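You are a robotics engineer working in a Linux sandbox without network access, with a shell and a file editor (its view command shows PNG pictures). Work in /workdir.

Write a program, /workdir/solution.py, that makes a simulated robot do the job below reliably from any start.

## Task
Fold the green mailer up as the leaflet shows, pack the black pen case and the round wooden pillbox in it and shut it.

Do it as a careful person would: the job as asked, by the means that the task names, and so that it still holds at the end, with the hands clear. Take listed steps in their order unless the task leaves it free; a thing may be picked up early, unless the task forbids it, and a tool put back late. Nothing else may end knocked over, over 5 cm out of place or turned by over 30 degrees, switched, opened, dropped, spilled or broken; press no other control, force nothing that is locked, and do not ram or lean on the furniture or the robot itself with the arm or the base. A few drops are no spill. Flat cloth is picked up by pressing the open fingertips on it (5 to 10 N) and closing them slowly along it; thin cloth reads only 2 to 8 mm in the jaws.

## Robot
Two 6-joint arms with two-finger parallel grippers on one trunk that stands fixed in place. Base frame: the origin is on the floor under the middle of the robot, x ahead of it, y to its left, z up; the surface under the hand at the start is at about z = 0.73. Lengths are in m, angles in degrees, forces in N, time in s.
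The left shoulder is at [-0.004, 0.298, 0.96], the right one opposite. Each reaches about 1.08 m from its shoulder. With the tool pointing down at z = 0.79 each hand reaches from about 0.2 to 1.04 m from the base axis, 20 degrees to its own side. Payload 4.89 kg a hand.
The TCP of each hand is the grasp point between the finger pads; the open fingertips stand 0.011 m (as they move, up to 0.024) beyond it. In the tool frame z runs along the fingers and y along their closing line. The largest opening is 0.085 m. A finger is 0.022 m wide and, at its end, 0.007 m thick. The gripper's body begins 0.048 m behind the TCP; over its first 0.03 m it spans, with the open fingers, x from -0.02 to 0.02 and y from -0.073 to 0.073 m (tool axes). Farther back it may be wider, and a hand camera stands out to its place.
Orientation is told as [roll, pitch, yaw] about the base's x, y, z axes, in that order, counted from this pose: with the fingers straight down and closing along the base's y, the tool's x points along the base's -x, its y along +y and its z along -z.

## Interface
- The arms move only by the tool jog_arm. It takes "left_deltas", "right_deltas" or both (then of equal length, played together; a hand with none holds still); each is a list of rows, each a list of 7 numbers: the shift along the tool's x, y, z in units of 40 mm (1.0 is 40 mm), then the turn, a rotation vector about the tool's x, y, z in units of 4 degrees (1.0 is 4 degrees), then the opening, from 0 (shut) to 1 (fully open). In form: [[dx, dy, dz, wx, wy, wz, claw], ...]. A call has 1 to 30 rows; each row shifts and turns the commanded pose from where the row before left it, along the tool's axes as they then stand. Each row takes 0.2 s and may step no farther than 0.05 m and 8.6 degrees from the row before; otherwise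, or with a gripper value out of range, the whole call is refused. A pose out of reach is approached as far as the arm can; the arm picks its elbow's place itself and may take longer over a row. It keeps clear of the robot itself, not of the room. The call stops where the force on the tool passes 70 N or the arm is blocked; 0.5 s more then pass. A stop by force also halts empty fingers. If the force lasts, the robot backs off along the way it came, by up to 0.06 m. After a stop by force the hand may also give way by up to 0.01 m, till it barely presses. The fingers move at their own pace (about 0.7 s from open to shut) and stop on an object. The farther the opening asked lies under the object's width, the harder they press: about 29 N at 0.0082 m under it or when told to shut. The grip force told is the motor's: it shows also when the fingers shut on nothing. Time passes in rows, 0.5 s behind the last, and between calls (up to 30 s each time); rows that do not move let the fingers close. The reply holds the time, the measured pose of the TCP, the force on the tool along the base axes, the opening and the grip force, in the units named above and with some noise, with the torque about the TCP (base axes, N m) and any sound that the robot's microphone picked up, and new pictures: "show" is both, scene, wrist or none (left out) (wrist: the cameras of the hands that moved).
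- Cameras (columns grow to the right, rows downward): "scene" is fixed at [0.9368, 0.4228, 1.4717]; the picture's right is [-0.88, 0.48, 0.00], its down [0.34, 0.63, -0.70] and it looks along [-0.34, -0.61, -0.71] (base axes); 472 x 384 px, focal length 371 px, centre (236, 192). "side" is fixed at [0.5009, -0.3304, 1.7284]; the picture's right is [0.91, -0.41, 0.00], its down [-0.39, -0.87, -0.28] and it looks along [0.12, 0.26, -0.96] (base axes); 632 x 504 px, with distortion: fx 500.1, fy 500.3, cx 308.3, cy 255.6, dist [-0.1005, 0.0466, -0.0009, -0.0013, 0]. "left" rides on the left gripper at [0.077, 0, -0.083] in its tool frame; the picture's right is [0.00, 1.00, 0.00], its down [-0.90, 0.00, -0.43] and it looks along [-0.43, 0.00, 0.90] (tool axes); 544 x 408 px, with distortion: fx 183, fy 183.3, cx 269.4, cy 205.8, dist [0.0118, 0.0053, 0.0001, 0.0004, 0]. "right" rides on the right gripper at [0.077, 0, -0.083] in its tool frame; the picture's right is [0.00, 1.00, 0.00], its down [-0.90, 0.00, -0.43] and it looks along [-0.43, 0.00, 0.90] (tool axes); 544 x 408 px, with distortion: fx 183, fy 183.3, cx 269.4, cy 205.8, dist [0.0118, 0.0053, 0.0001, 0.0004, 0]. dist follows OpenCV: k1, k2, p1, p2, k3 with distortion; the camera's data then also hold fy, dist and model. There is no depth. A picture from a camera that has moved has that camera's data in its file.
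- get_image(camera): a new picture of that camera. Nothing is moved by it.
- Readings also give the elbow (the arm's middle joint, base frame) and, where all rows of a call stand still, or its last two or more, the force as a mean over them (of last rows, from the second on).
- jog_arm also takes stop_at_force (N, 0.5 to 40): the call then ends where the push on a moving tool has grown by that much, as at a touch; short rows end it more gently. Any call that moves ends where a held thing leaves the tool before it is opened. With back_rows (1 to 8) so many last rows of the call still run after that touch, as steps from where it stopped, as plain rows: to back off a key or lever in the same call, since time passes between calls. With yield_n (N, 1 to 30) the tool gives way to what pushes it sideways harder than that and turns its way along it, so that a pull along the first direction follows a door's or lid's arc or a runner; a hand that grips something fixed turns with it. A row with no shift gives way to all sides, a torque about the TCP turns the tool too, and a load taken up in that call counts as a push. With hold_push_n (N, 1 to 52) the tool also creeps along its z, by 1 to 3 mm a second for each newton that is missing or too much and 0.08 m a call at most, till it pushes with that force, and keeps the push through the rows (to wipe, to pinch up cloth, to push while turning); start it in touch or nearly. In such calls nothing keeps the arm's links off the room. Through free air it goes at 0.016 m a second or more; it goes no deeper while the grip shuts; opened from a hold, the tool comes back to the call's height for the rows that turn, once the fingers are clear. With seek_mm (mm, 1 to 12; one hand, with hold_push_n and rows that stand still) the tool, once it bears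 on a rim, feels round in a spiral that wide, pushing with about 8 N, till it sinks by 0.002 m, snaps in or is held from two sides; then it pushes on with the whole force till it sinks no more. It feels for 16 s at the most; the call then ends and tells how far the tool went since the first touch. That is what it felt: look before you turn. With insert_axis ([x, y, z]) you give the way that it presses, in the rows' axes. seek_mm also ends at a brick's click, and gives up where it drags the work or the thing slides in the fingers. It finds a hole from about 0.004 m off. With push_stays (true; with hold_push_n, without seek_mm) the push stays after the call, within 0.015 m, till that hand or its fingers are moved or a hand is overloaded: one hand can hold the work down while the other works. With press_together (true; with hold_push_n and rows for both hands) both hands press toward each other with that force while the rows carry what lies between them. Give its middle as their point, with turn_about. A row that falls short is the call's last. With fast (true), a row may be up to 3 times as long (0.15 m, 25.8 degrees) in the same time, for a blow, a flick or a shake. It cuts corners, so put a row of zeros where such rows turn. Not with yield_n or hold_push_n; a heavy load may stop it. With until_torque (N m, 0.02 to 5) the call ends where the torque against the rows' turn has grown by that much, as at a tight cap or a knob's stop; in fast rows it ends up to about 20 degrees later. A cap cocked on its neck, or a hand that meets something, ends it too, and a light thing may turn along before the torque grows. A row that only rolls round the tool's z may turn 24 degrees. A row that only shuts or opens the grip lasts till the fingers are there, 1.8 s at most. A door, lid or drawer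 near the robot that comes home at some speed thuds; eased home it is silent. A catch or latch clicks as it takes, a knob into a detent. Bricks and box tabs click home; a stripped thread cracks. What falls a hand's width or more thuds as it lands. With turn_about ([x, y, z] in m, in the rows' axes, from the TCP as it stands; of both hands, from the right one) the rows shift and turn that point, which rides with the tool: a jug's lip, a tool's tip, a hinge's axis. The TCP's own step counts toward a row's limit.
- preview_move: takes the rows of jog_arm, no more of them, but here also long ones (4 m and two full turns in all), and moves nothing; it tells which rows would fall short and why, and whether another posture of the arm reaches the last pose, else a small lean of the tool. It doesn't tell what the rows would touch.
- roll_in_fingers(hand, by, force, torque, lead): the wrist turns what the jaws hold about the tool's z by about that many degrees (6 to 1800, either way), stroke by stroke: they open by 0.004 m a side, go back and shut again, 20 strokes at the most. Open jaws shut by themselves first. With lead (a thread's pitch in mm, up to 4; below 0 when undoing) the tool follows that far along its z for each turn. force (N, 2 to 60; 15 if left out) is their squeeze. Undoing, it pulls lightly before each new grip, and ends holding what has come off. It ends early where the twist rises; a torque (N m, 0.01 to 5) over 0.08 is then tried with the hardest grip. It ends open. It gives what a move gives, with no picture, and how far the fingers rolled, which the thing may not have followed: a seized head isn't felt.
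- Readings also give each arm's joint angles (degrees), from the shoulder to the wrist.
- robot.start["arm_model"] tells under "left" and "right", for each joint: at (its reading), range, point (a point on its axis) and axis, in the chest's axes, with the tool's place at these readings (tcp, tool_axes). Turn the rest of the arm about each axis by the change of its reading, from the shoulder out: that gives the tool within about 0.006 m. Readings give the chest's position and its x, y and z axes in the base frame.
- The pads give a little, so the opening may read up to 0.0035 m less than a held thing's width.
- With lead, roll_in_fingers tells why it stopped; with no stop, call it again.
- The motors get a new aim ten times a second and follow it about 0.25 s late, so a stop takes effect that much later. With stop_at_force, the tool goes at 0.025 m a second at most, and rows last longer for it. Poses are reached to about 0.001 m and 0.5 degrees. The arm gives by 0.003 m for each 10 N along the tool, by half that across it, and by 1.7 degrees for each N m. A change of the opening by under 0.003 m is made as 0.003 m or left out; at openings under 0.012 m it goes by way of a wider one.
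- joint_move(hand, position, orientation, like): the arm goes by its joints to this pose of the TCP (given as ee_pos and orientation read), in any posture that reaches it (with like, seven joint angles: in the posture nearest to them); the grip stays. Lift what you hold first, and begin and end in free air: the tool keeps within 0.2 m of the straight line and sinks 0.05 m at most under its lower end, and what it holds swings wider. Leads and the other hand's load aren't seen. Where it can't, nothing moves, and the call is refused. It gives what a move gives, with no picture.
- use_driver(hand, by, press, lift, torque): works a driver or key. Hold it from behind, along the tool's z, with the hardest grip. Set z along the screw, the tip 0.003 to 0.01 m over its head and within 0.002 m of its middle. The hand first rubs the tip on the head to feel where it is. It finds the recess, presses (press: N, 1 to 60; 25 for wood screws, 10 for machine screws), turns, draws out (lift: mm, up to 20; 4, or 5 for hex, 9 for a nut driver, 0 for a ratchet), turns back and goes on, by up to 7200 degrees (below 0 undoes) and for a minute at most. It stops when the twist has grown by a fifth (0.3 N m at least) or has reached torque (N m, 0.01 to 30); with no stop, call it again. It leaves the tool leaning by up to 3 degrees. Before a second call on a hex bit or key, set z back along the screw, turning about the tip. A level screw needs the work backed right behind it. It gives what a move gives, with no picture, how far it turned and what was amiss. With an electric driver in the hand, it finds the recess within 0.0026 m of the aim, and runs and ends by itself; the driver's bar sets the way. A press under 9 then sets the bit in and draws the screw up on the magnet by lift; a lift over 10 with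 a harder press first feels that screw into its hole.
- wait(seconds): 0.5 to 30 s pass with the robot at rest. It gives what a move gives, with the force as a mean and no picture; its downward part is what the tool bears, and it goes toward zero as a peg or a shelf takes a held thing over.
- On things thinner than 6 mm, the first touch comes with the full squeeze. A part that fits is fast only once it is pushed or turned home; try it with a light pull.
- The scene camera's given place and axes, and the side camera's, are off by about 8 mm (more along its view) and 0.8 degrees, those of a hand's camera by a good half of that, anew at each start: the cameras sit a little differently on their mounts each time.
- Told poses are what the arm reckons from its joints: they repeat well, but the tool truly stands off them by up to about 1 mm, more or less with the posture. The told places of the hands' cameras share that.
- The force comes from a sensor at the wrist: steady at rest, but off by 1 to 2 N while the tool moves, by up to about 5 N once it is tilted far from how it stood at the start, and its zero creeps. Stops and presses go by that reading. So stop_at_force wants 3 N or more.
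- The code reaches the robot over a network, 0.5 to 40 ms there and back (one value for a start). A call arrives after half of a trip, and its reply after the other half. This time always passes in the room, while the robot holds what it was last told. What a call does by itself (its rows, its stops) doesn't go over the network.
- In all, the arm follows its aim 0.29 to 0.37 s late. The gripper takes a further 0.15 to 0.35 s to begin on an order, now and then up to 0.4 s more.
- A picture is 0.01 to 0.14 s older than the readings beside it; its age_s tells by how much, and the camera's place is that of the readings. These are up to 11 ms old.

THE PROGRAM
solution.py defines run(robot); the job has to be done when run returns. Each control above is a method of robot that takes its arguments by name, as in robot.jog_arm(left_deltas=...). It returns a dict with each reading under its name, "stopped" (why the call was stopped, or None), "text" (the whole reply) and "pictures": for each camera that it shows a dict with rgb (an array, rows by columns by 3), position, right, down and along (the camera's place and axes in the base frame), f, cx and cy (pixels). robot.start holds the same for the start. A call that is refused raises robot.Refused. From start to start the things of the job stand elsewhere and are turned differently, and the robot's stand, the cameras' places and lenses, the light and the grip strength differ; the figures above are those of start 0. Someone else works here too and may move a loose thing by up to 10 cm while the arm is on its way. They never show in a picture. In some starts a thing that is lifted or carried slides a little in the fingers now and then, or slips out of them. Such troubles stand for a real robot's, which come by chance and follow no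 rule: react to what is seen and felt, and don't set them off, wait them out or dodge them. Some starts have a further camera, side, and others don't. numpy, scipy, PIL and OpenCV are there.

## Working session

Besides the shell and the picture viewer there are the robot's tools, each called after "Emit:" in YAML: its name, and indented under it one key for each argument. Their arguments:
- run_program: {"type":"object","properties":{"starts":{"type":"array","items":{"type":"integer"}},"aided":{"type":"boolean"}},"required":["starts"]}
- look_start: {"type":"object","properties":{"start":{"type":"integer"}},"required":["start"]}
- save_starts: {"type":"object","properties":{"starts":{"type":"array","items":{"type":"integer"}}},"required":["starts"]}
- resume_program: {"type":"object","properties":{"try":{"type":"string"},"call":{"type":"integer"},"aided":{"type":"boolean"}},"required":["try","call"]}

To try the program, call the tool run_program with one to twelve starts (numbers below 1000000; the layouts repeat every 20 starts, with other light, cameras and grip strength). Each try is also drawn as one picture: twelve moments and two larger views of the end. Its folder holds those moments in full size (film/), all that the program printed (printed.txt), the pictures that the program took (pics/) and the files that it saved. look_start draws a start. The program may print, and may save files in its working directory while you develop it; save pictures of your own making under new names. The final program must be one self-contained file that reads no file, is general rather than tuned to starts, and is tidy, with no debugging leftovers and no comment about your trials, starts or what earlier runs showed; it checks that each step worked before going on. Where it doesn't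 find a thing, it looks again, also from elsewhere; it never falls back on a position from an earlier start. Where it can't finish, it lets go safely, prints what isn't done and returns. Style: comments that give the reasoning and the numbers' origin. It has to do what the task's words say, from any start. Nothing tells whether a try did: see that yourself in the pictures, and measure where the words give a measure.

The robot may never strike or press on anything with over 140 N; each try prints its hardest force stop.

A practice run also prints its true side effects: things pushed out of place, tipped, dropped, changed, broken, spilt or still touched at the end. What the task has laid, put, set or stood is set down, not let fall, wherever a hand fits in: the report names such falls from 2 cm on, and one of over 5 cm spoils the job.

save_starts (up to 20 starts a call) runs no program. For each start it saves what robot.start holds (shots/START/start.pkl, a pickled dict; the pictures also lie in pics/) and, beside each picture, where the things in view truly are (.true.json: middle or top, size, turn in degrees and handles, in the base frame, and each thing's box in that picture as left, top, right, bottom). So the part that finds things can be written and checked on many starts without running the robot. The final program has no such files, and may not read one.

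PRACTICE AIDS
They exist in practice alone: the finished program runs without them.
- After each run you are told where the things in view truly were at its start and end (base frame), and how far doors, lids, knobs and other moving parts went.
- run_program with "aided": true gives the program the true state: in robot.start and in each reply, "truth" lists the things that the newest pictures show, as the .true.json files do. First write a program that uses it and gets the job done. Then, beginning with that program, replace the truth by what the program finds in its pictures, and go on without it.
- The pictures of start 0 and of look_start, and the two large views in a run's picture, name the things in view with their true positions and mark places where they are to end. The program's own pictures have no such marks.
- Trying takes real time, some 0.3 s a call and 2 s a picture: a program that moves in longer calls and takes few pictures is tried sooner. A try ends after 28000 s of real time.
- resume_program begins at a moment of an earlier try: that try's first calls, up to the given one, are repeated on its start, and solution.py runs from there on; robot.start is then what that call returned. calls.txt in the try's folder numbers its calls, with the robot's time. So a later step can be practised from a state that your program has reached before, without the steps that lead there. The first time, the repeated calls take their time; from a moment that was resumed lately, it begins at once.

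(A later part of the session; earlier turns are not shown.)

View /workdir/m0.png

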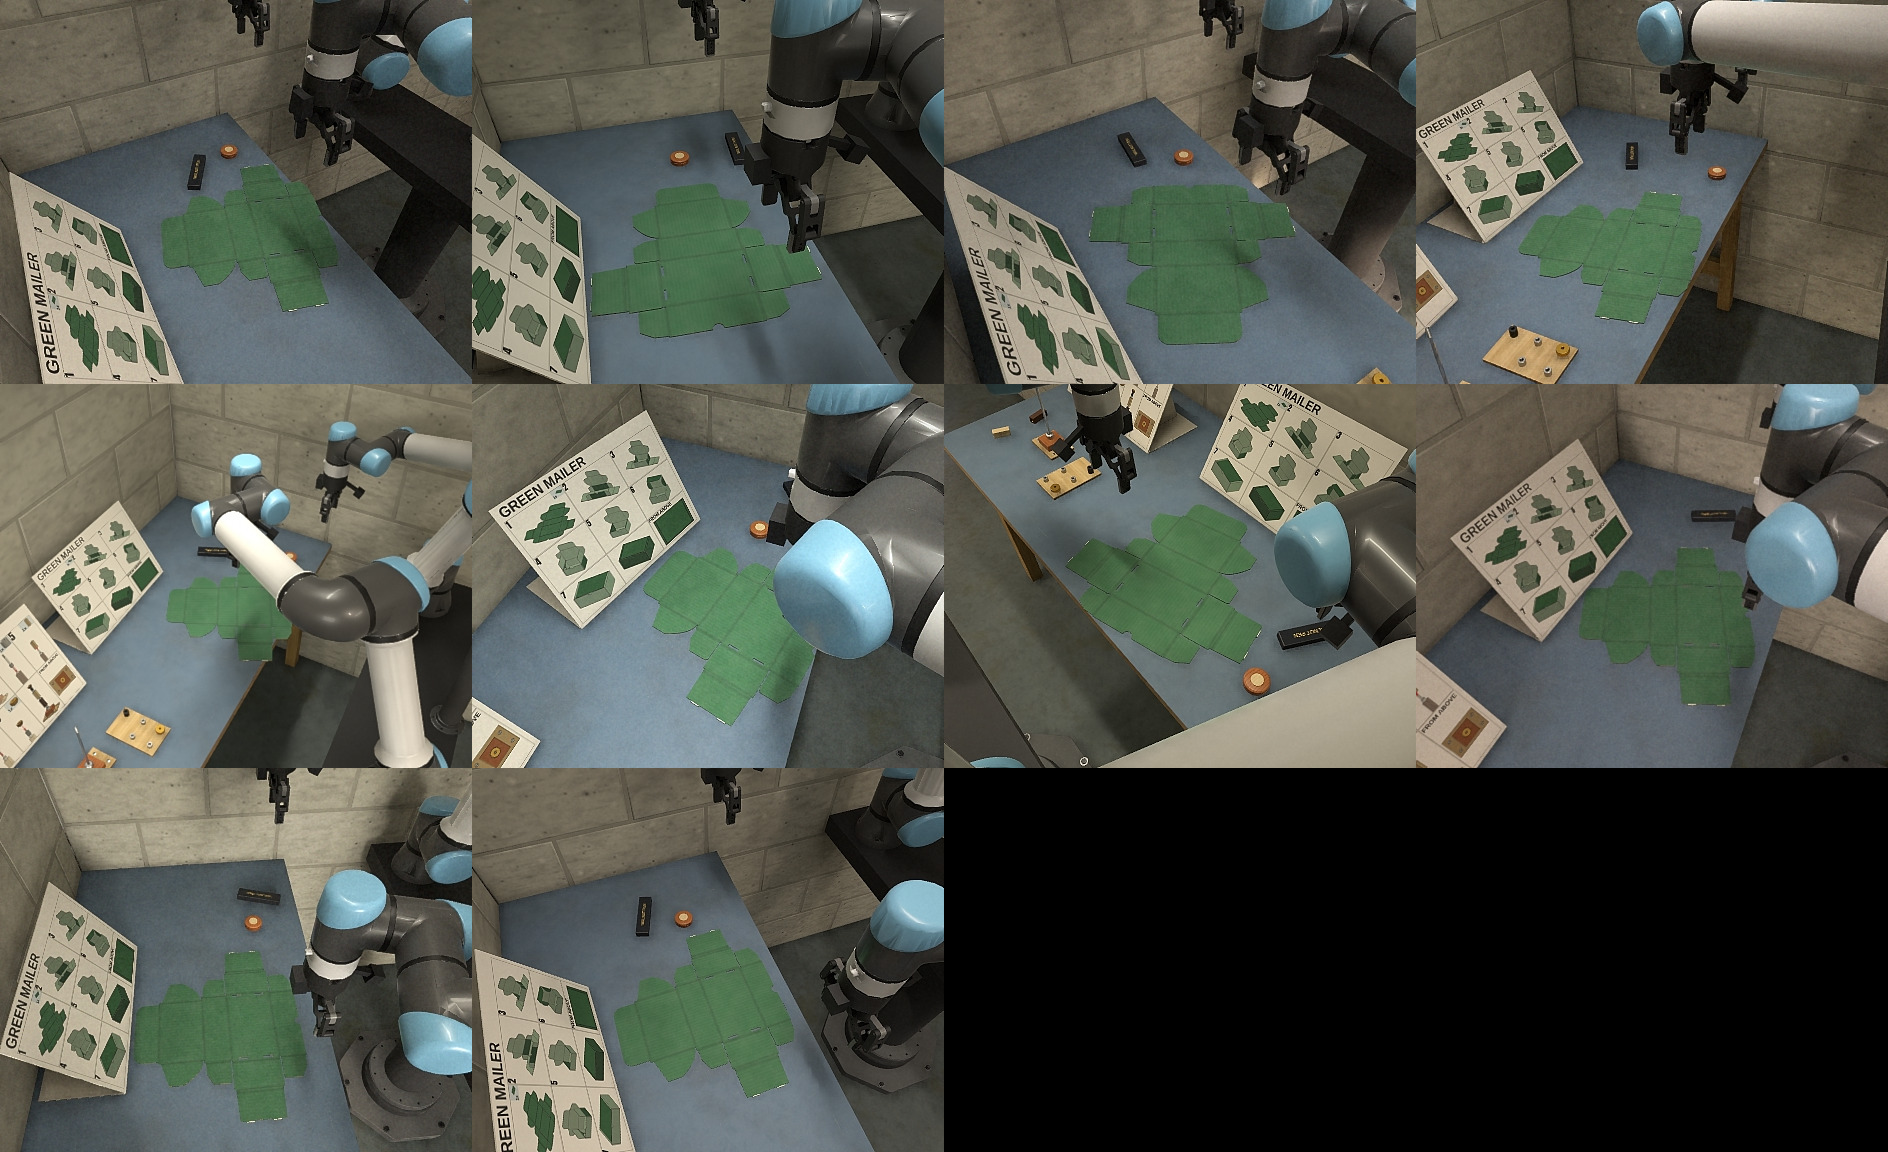

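View /workdir/a.png

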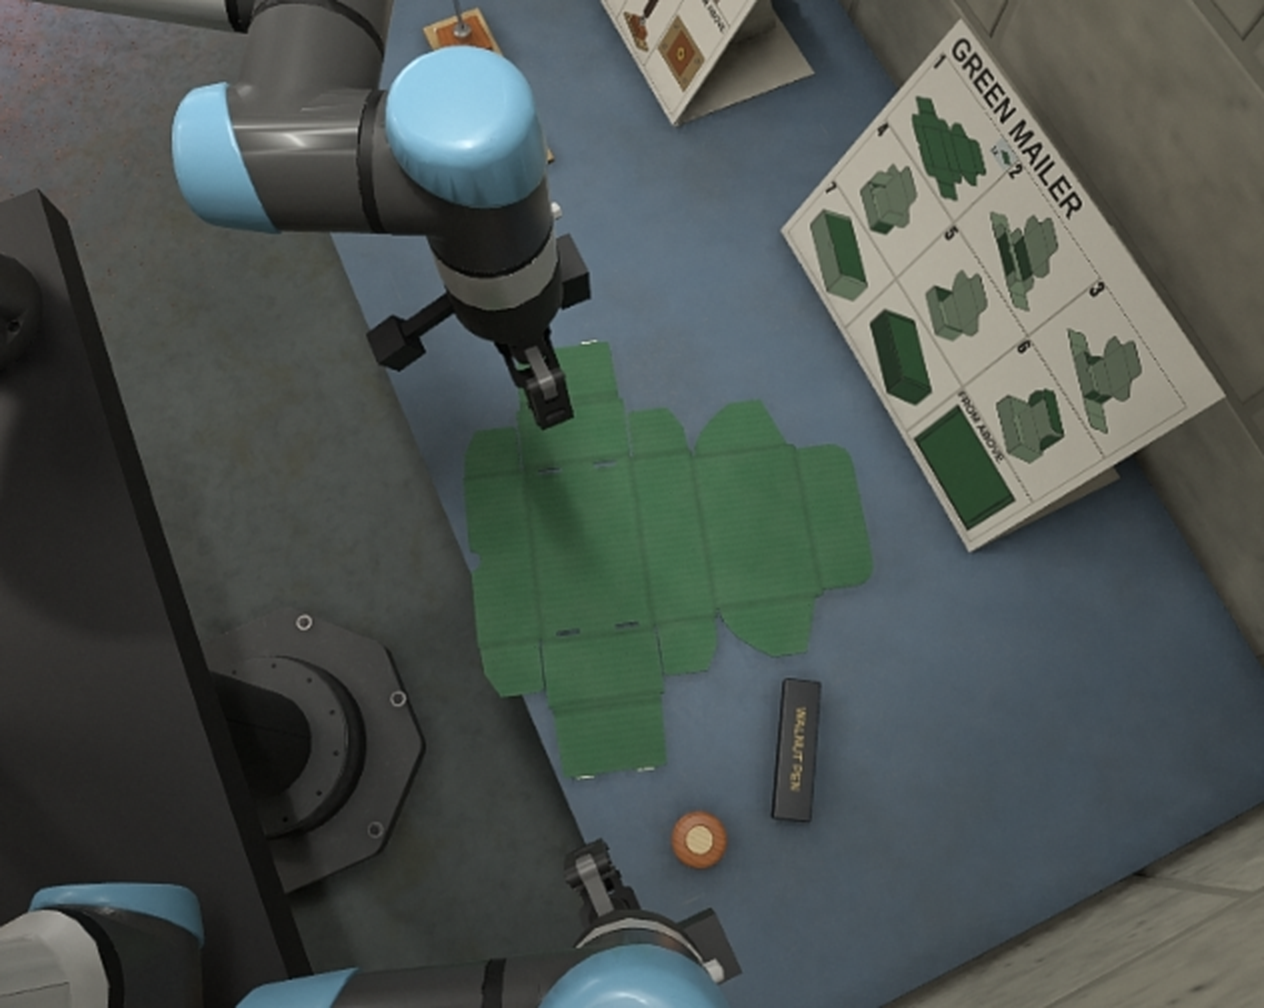

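View /workdir/m1.png

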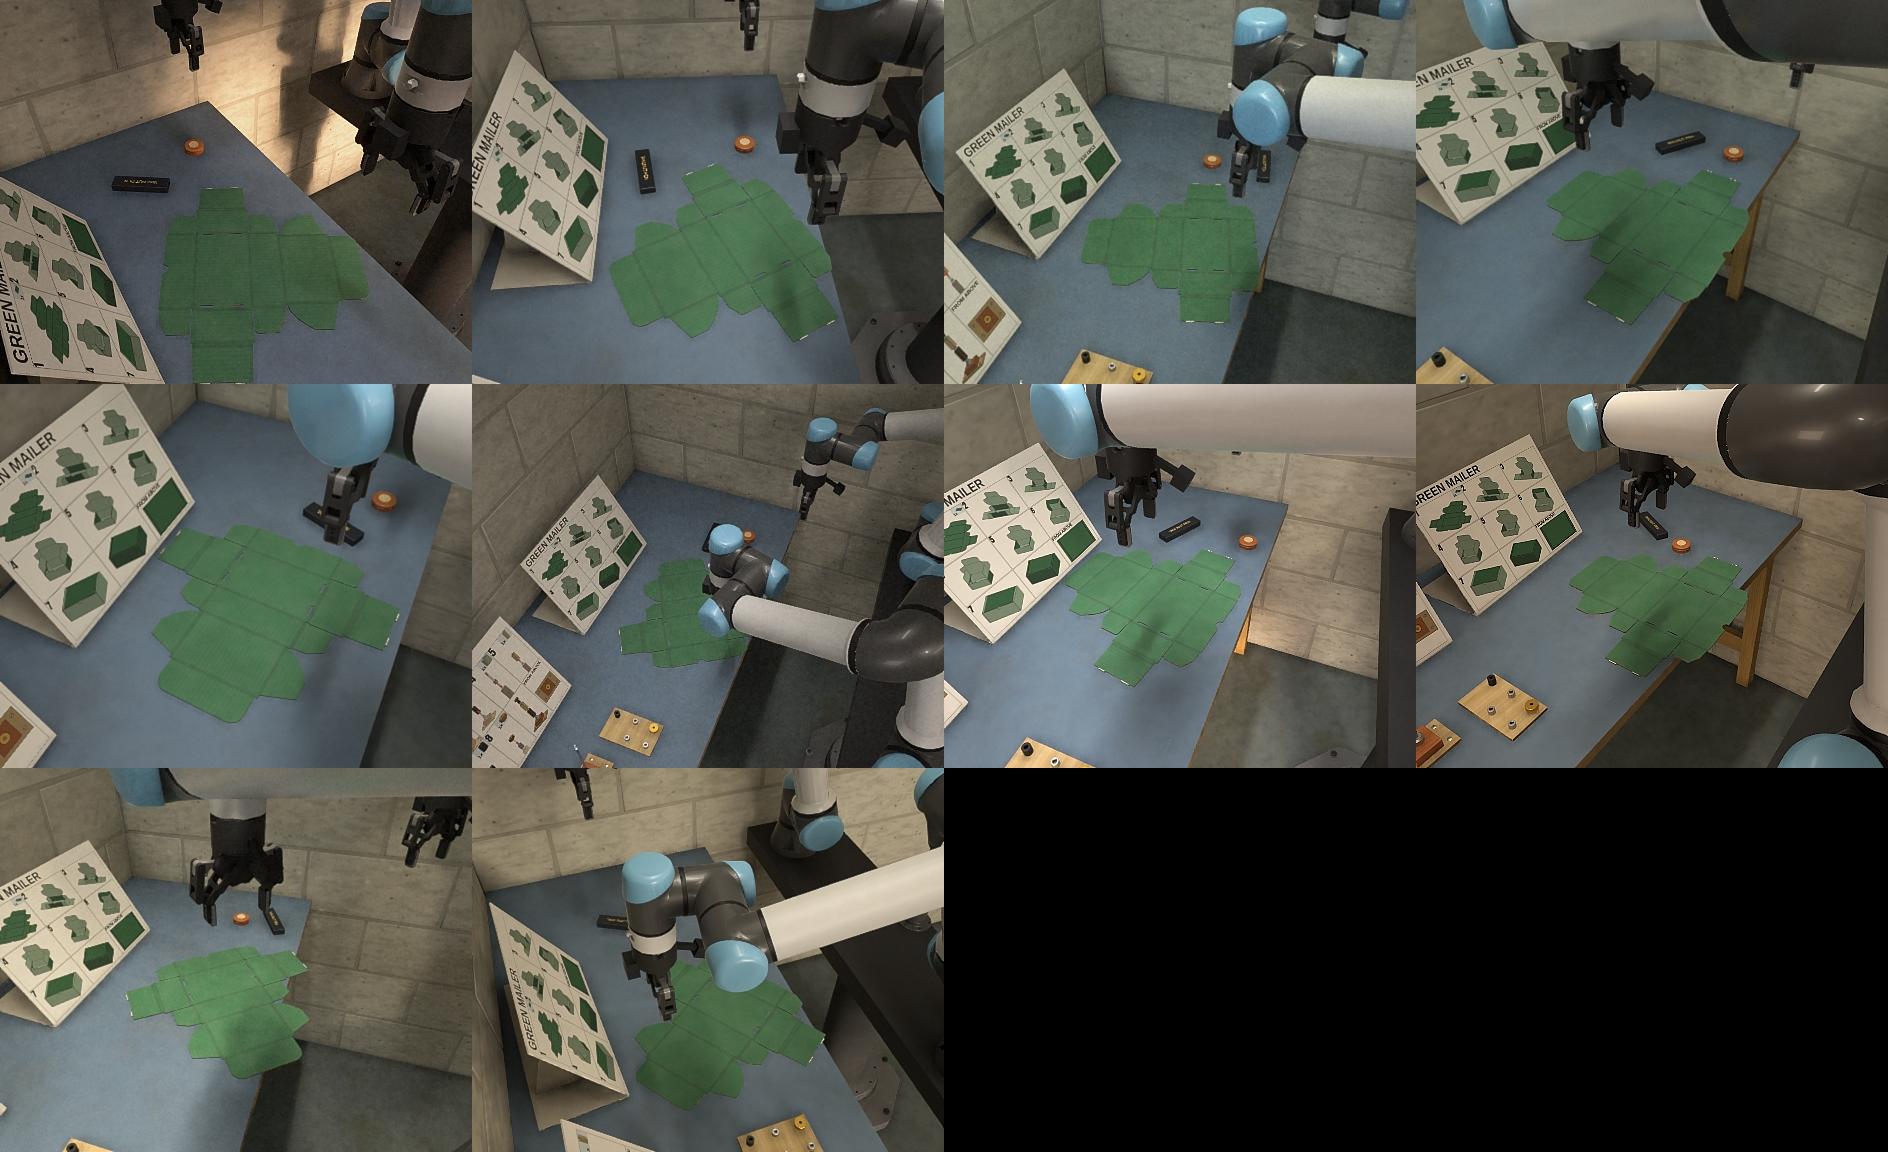

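```bash
mkdir -p /workdir/dev && cd /workdir/dev && cat > lib0.py <<'E'
import numpy as np, cv2, math, pickle
from scipy.spatial.transform import Rotation as Rot
np.set_printoptions(precision=4, suppress=True, linewidth=200)
DOWN = np.diag([-1., 1., -1.])
def rot(axis, deg):
    a = np.asarray(axis, float); return Rot.from_rotvec(a/np.linalg.norm(a)*math.radians(deg)).as_matrix()
def rpy(o): return Rot.from_euler('xyz', o, degrees=True).as_matrix() @ DOWN
def unit(v): v=np.asarray(v,float); return v/np.linalg.norm(v)
def frame(z, x=None, y=None):
    z=unit(z)
    if x is not None:
        x=unit(np.asarray(x,float)-z*np.dot(x,z)); y=np.cross(z,x)
    else:
        y=unit(np.asarray(y,float)-z*np.dot(y,z)); x=np.cross(y,z)
    return np.column_stack([x,y,z])
class Bot:
    def __init__(s, robot):
        s.r=robot; s.last=robot.start; s.p={}; s.R={}; s.g={}
        for h in ('left','right'):
            s.sync(h); s.g[h]=min(1,s.last[h+'_opening']/0.085)
    def pose(s,h): return np.array(s.last[h+'_ee_pos']), rpy(s.last[h+'_orientation'])
    def sync(s,h): s.p[h],s.R[h]=s.pose(h)
    def F(s,h): return np.array(s.last[h+'_wrist_force'])
    def go(s, left=None, right=None, step=0.04, turn=7, **kw):
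        """left/right: list of (p,R,g) waypoints; same count for both"""
        W={h:w for h,w in (('left',left),('right',right)) if w is not None}
        n=max(len(w) for w in W.values())
        rows={h:[] for h in W}; poses={h:[] for h in W}
        cur={h:(s.p[h],s.R[h],s.g[h]) for h in W}
        for i in range(n):
            k=1; tg={}
            for h,w in W.items():
                p,R,g=w[min(i,len(w)-1)]
                p=cur[h][0] if p is None else np.asarray(p,float); R=cur[h][1] if R is None else R; g=cur[h][2] if g is None else g
                rv=Rot.from_matrix(cur[h][1].T@R).as_rotvec()
                tg[h]=(p,R,g,rv)
                k=max(k,math.ceil(np.linalg.norm(p-cur[h][0])/step-1e-6),math.ceil(np.degrees(np.linalg.norm(rv))/turn-1e-6))
            for h in W:
                p0,R0,g0=cur[h]; p,R,g,rv=tg[h]
                for j in range(k):
                    Rj=R0@Rot.from_rotvec(rv*j/k).as_matrix()
                    rows[h].append([*map(float,Rj.T@(p-p0)/k/0.04),*map(float,np.degrees(rv)/k/4),float(g)])
                    poses[h].append((p0+(p-p0)*(j+1)/k,R0@Rot.from_rotvec(rv*(j+1)/k).as_matrix(),g))
                cur[h]=(p,R,g)
        N=len(next(iter(rows.values())))
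        for a in range(0,N,30):
            s.last=s.r.jog_arm(**{h+'_deltas':rows[h][a:a+30] for h in W},**kw)
            b=min(N,a+30)-1
            for h in W: s.p[h],s.R[h],s.g[h]=poses[h][b]
            if s.last['stopped']:
                print('STOP',s.last['stopped'])
                for h in W: s.sync(h)
                return False
        return True
    def mv(s,h,p=None,R=None,g=None,**kw): return s.go(**{h:[(p,R,g)]},**kw)
    def st(s,tag=''):
        for h in ('left','right'):
            p,R=s.pose(h)
            print(f"{tag} t={s.last['time_s']:.1f} {h[0]} p={p} err={(p-s.p[h])*1000} F={s.F(h)} o={s.last[h+'_opening']}")
    def pic(s,c):
        r=s.r.get_image(camera=c); s.tr=r.get('truth'); return r
    def angles(s,*cams):
        o={}
        for c in cams:
            r=s.pic(c)
            T=r.get('truth') or []
            if isinstance(T,dict): T=T.get('things',[])
            for t in T:
                if 'now' in t: o[t['name'].replace('green mailer ','')]=t['now']
                elif t['name']=='green mailer': o['base']=(t['centre'],t['yaw'],t['tilt'])
        print({k:v for k,v in sorted(o.items()) if k=='base' or abs(v)>0.5}); return o
E
cat > e1.py <<'E'
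def run(robot):
    b=Bot(robot)
    print(robot.start.keys()); print(robot.start.get('truth'))
    b.mv('right',[0.5,-0.45,1.1],DOWN)
    # leaflet
    b.mv('left',[0.80,0.0,1.05],rot([0,1,0],-20)@DOWN); b.st()
    print(b.last['text'])
    r=b.pic('left'); print(r.keys()); print(r['text'])
    b.mv('left',[0.80,0.0,0.98],rot([0,1,0],-0)@DOWN); b.st()
    r=b.pic('left')
    b.mv('left',[0.82,-0.05,1.0],rot([0,1,0],-20)@DOWN); b.st()
    r=b.pic('left')
    b.mv('left',[0.56,-0.07,0.95],DOWN); 
    r=b.pic('left')
    b.mv('left',[0.56,-0.07,0.83],rot([0,1,0],25)@DOWN); b.st()
    r=b.pic('left')
    b.mv('left',[0.56,0.0,0.95],DOWN,0); b.st()
    b.mv('right',[0.56,-0.22,0.97],rot([1,0,0],50)@rot([0,0,1],90)@DOWN); b.st()
    r=b.pic('right'); b.pic('scene')
    b.mv('left',None,rot([0,0,1],-90)@DOWN,0); b.st()
    r=b.pic('right')
    b.mv('left',None,None,1); b.st()
    r=b.pic('right')
E
cat lib0.py e1.py > ../solution.py
```

```text
(no output)
```

Emit:
run_program:
  starts: [0]
  aided: true

```text
start 0: the program ran to its end; ended at 21 s after 19 calls; force stops 0; side effects: none; picture: runs/002_start0/film.png
truly, at the start (base frame, m): green mailer middle [0.566, -0.071, 0.731], turned -107.0 degrees; black pen case middle [0.668, -0.344, 0.739], turned -121.0 degrees; green mailer inside top [0.57, -0.072, 0.733], turned -107.0 degrees; round wooden pillbox middle [0.546, -0.381, 0.74], turned -49.0 degrees; green mailer left outer wall middle [0.603, 0.05, 0.731], turned to -0.0 degrees (shut 90.0, open 0.0); green mailer left front ear middle [0.516, 0.065, 0.731], turned to -0.0 degrees (shut 90.0, open 0.0); green mailer front wall middle [0.481, -0.045, 0.731], turned to 0.0 degrees (shut 90.0, open 0.0); green mailer left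 wall top middle [0.613, 0.084, 0.731], turned to 0.0 degrees (shut 90.0, open 0.0); green mailer left back ear middle [0.683, 0.014, 0.731], turned to 0.0 degrees (shut 90.0, open 0.0); green mailer left inner wall middle [0.623, 0.118, 0.731], turned to 0.0 degrees (shut 90.0, open 0.0); green mailer back wall middle [0.651, -0.097, 0.731], turned to -0.0 degrees (shut 90.0, open 0.0); green mailer right front ear middle [0.449, -0.155, 0.731], turned to -0.0 degrees (shut 90.0, open 0.0); green mailer right outer wall middle [0.529, -0.191, 0.731], turned to -0.0 degrees (shut 90.0, open 0.0); green mailer left lid wing middle [0.766, -0.021, 0.731], turned to 0.0 degrees (shut 90.0, open 0.0); green mailer right inner wall middle [0.509, -0.259, 0.731], turned to 0.0 degrees (shut 90.0, open 0.0); green mailer lid middle [0.735, -0.122, 0.731], turned to -0.0 degrees (shut 90.0, open 0.0)
truly, at the end (base frame, m): green mailer middle [0.566, -0.071, 0.731], turned -107.0 degrees; black pen case middle [0.668, -0.344, 0.739], turned -121.0 degrees; green mailer inside top [0.57, -0.072, 0.733], turned -107.0 degrees; round wooden pillbox middle [0.546, -0.381, 0.74], turned -49.0 degrees; green mailer left outer wall middle [0.603, 0.05, 0.731], turned to -0.0 degrees (shut 90.0, open 0.0); green mailer left front ear middle [0.516, 0.065, 0.731], turned to -0.0 degrees (shut 90.0, open 0.0); green mailer front wall middle [0.481, -0.045, 0.731], turned to 0.0 degrees (shut 90.0, open 0.0); green mailer left wall top middle [0.613, 0.084, 0.731], turned to 0.0 degrees (shut 90.0, open 0.0); green mailer right wall top middle [0.519, -0.225, 0.731], turned to 0.0 degrees (shut 90.0, open 0.0); green mailer right outer wall middle [0.529, -0.191, 0.731], turned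 to -0.0 degrees (shut 90.0, open 0.0); green mailer right back ear middle [0.616, -0.206, 0.731], turned to 0.0 degrees (shut 90.0, open 0.0); green mailer right inner wall middle [0.509, -0.259, 0.731], turned to 0.0 degrees (shut 90.0, open 0.0); green mailer left back ear middle [0.683, 0.014, 0.731], turned to 0.0 degrees (shut 90.0, open 0.0); green mailer back wall middle [0.651, -0.097, 0.731], turned to -0.0 degrees (shut 90.0, open 0.0); green mailer left inner wall middle [0.623, 0.118, 0.731], turned to 0.0 degrees (shut 90.0, open 0.0); green mailer right front ear middle [0.449, -0.155, 0.731], turned to -0.0 degrees (shut 90.0, open 0.0)
truly, parts that move: green mailer left outer wall turns from 90 (shut) to 0 (open) degrees: -0 at the start, -0 to -0 on the way, -0 at the end; green mailer left front ear turns from 90 (shut) to 0 (open) degrees: -0 at the start, -0 to -0 on the way, -0 at the end; green mailer front wall turns from 90 (shut) to 0 (open) degrees: 0 at the start, 0 to 0 on the way, 0 at the end; green mailer left wall top turns from 90 (shut) to 0 (open) degrees: 0 at the start, 0 to 0 on the way, 0 at the end; green mailer left back ear turns from 90 (shut) to 0 (open) degrees: 0 at the start, 0 to 0 on the way, 0 at the end; green mailer left inner wall turns from 90 (shut) to 0 (open) degrees: 0 at the start, 0 to 0 on the way, 0 at the end; green mailer back wall turns from 90 (shut) to 0 (open) degrees: -0 at the start, -0 to -0 on the way, -0 at the end; green mailer right front ear turns from 90 (shut) to 0 (open) degrees: -0 at the start, -0 to -0 on the way, -0 at the end
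731]], 'moves': 'turns', 'axis': [-0.96, 0.29, 0.0], 'pivot': [0.518, -0.229, 0.731], 'now': 0.0, 'shut_open': [90.0, 0.0]}, {'name': 'green mailer lid', 'centre': [0.735, -0.122, 0.731], 'moves': 'turns', 'axis': [-0.29, -0.96, 0.0], 'pivot': [0.682, -0.106, 0.731], 'now': -0.0, 'shut_open': [90.0, 0.0]}]
 t=3.1 l p=[ 0.8002 -0.0005  1.0498] err=[ 0.2 -0.5 -0.2] F=[ 0.7  0.1 -0.2] o=0.085
 t=3.1 r p=[ 0.4998 -0.4502  1.1   ] err=[-0.2 -0.2  0. ] F=[-0.3 -0.3 -0.3] o=0.085
time_s: 3.1
left_ee_pos: [0.8002, -0.0005, 1.0498]
left_orientation: [-0.1, -19.8, 0.1]
left_wrist_force: [0.7, 0.1, -0.2]
left_ft_torque: [-0.05, 0.12, 0.04]
left_opening: 0.085
left_grip_force: 0.1
left_joint angles: [22.7, 41.8, 0.0, 52.7, 113.0, 97.4, 21.5]
left_elbow: [0.3191, 0.3039, 1.277]
right_ee_pos: [0.4998, -0.4502, 1.1]
right_orientation: [-0.1, 0.0, 0.0]
right_wrist_force: [-0.3, -0.3, -0.3]
right_ft_torque: [0.04, -0.05, -0.01]
right_opening: 0.085
right_grip_force: 0.0
right_joint angles: [-21.6, -9.5, 0.0, 105.0, 95.5, 90.1, -21.6]
right_elbow: [-0.0031, -0.3879, 1.379]
left joints allow a turn about the tool's z of: [190.0, -150.0]
chest position: [0.0002, -0.0, 0.9599]
chest axes: [[1.0, 0.0, -0.0001], [0.0, 1.0, 0.0], [0.0001, 0.0, 1.0]]
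dict_keys(['stopped', 'text', 'taken', 'truth', 'pictures'])
taken
 t=4.4 l p=[ 0.8    -0.0009  0.98  ] err=[ 0.  -0.9  0. ] F=[ 0.3 -0.4 -0.1] o=0.085
 t=4.4 r p=[ 0.4998 -0.4502  1.1   ] err=[-0.2 -0.2  0. ] F=[-0.7 -0.1 -0.6] o=0.085
 t=5.8 l p=[ 0.8195 -0.0506  0.9996] err=[-0.5 -0.6 -0.4] F=[0.5 0.  0. ] o=0.085
 t=5.8 r p=[ 0.4995 -0.4503  1.1   ] err=[-0.5 -0.3  0. ] F=[-0.3 -0.4  0. ] o=0.085
 t=9.5 l p=[ 0.5596 -0.0702  0.8299] err=[-0.4 -0.2 -0.1] F=[ 0.  -0.4 -0.1] o=0.085
 t=9.5 r p=[ 0.4999 -0.4502  1.1   ] err=[-0.1 -0.2  0. ] F=[-0.1 -0.4  0. ] o=0.085
 t=11.7 l p=[ 0.5596 -0.0002  0.9501] err=[-0.4 -0.2  0.1] F=[-0.1  0.3 -0.3] o=0.0
 t=11.7 r p=[ 0.4997 -0.4502  1.1   ] err=[-0.3 -0.2  0. ] F=[ 0.1 -0.4  0. ] o=0.085
 t=15.6 l p=[ 0.5596 -0.0001  0.9501] err=[-0.4 -0.1  0.1] F=[-0.1  0.2 -0.4] o=0.0
 t=15.6 r p=[ 0.5596 -0.2199  0.9698] err=[-0.4  0.1 -0.2] F=[ 0.4 -1.9 -1.3] o=0.085
 t=18.9 l p=[ 0.5597 -0.      0.9501] err=[-0.3 -0.   0.1] F=[ 0.1  0.1 -0.1] o=0.0
 t=18.9 r p=[ 0.5596 -0.2199  0.9698] err=[-0.4  0.1 -0.2] F=[ 0.2 -1.9 -1.4] o=0.085
 t=20.7 l p=[ 0.5597 -0.      0.9501] err=[-0.3 -0.   0.1] F=[0.1 0.3 0. ] o=0.0846
 t=20.7 r p=[ 0.5596 -0.2199  0.9698] err=[-0.4  0.1 -0.2] F=[ 0.3 -2.  -1.7] o=0.085
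```

```bash
cd /workdir; ls -R runs/002_start0; cat runs/002_start0/calls.txt | cut -c1-200 | head -8; cat > dev/mont.py <<'E'
import sys
from PIL import Image, ImageDraw
# mont.py out cols scale files... ; file may be path@l,t,r,b
out,cols,sc=sys.argv[1],int(sys.argv[2]),float(sys.argv[3])
ims=[]
for f in sys.argv[4:]:
    box=None
    if '@' in f: f,b=f.split('@'); box=tuple(map(int,b.split(',')))
    im=Image.open(f).convert('RGB')
    if box: im=im.crop(box)
    im=im.resize((int(im.width*sc),int(im.height*sc)),Image.LANCZOS)
    ImageDraw.Draw(im).text((3,3),'/'.join(f.split('/')[-1:]),fill=(255,255,0))
    ims.append(im)
W=max(i.width for i in ims);H=max(i.height for i in ims)
M=Image.new('RGB',(W*cols,H*((len(ims)+cols-1)//cols)))
for k,i in enumerate(ims): M.paste(i,((k%cols)*W,(k//cols)*H))
M.save(out)
E
python3 dev/mont.py a.png 3 1.1 runs/002_start0/pics/*.png
```

```text
runs/002_start0:
calls.txt
film
film.png
pics
printed.txt
solution.py

runs/002_start0/film:
00_0s.png
01_0s.png
02_6s.png
03_6s.png
04_12s.png
05_12s.png
06_16s.png
07_16s.png
08_21s.png
09_21s.png
10_21s.png
11_21s.png

runs/002_start0/pics:
000_left.json
000_left.png
000_right.json
000_right.png
000_scene.json
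000_scene.png
000_side.json
000_side.png
003_left.json
003_left.png
005_left.json
005_left.png
008_left.json
008_left.png
010_left.json
010_left.png
012_left.json
012_left.png
016_right.json
016_right.png
017_scene.json
017_scene.png
019_right.json
019_right.png
022_right.json
022_right.png
1 1.1 s jog_arm
2 3.1 s jog_arm
3 3.1 s get_image
4 4.4 s jog_arm
5 4.4 s get_image
6 5.8 s jog_arm
7 5.8 s get_image
8 7.9 s jog_arm
```

View /workdir/a.png

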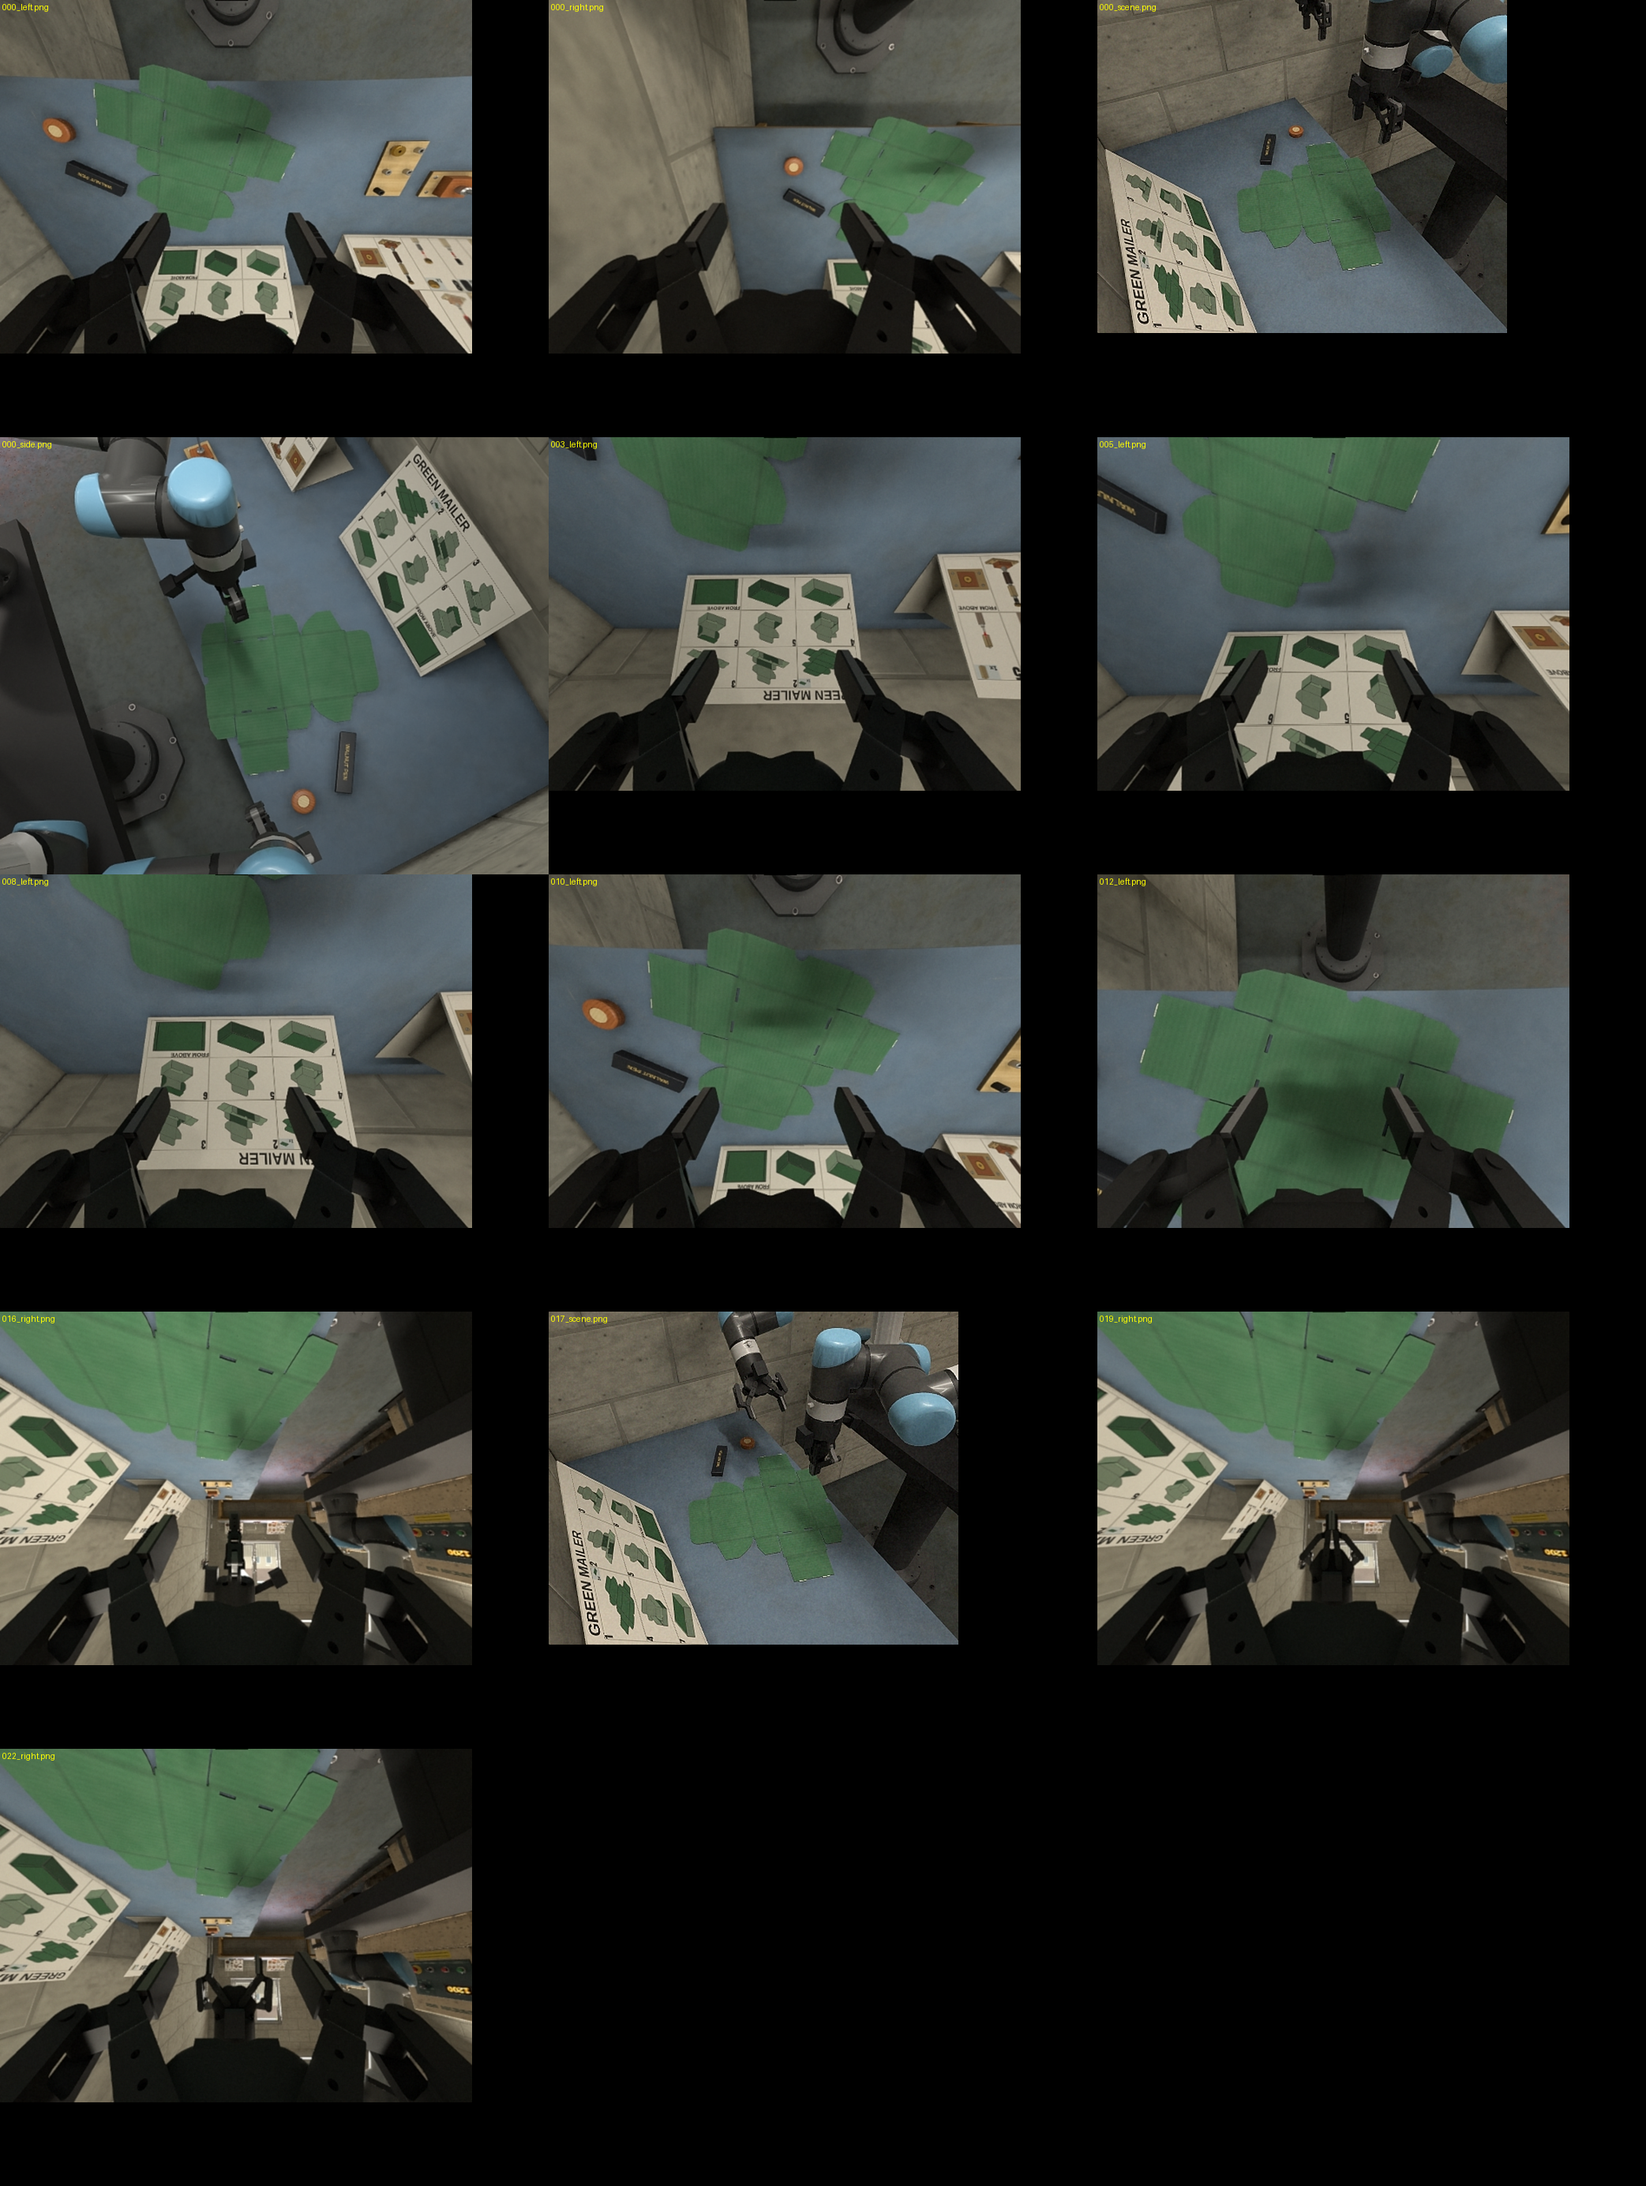

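```bash
cd /workdir; python3 dev/mont.py a.png 5 0.6 $(for s in $(seq 0 19); do echo shots/$s/pics/000_side.png; done)
```

```text
(no output)
```

View /workdir/a.png

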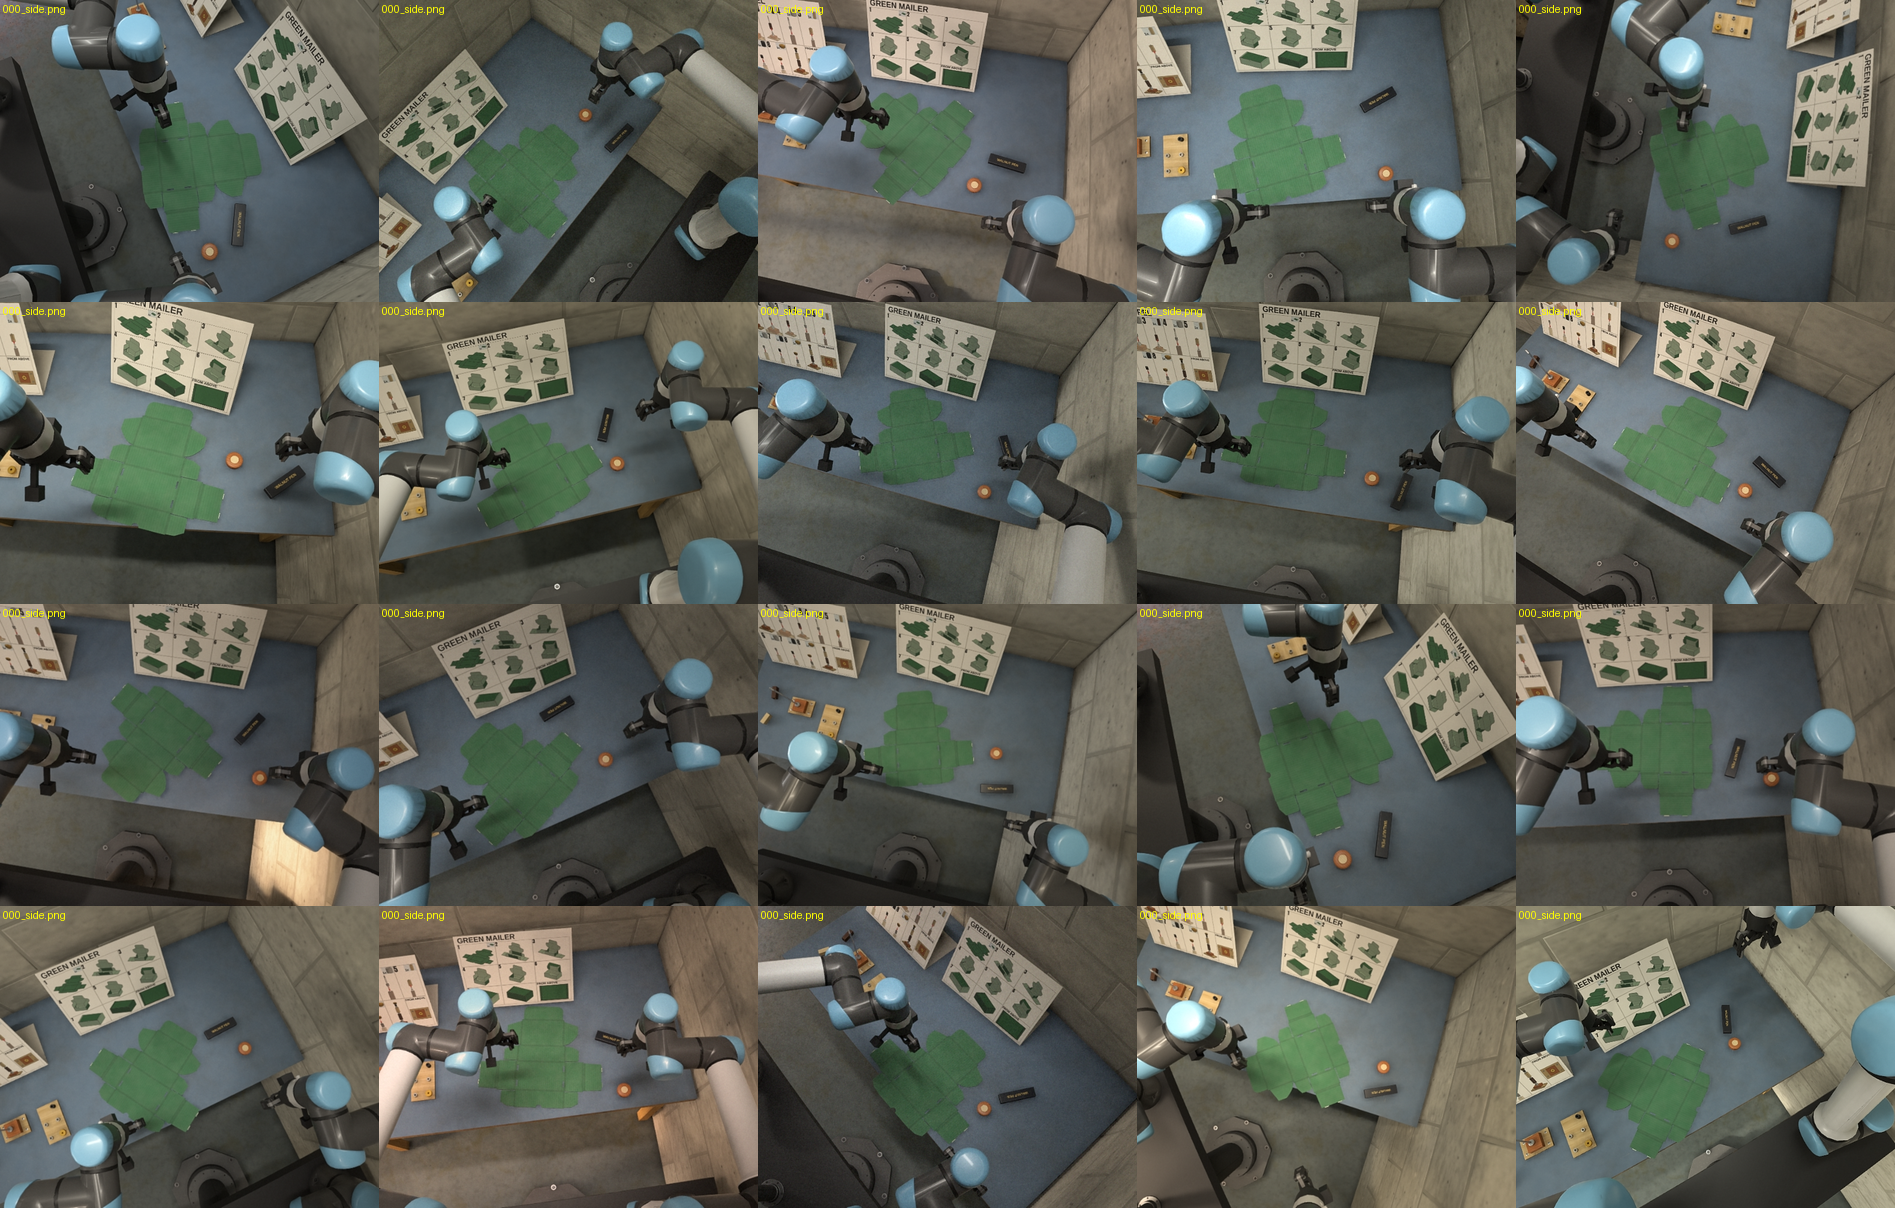

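```bash
cd /workdir/dev && cat > e2.py <<'E'
def run(robot):
    b=Bot(robot)
    b.mv('left',[0.5,0.3,1.05],DOWN)
    b.mv('right',[0.6,-0.3,1.05],DOWN)
    b.mv('left',[0.6,0.0,1.05],rot([0,0,1],150)@DOWN)
    for p,t in (([0.74,0.0,0.87],-60),([0.77,0.08,0.89],-60),([0.78,-0.08,0.89],-60),([0.73,0.05,0.81],-60)):
        b.mv('left',p,rot([0,1,0],t)@rot([0,0,1],179)@DOWN); b.st()
        b.pic('left')
E
cat lib0.py e2.py > ../solution.py
```

```text
(no output)
```

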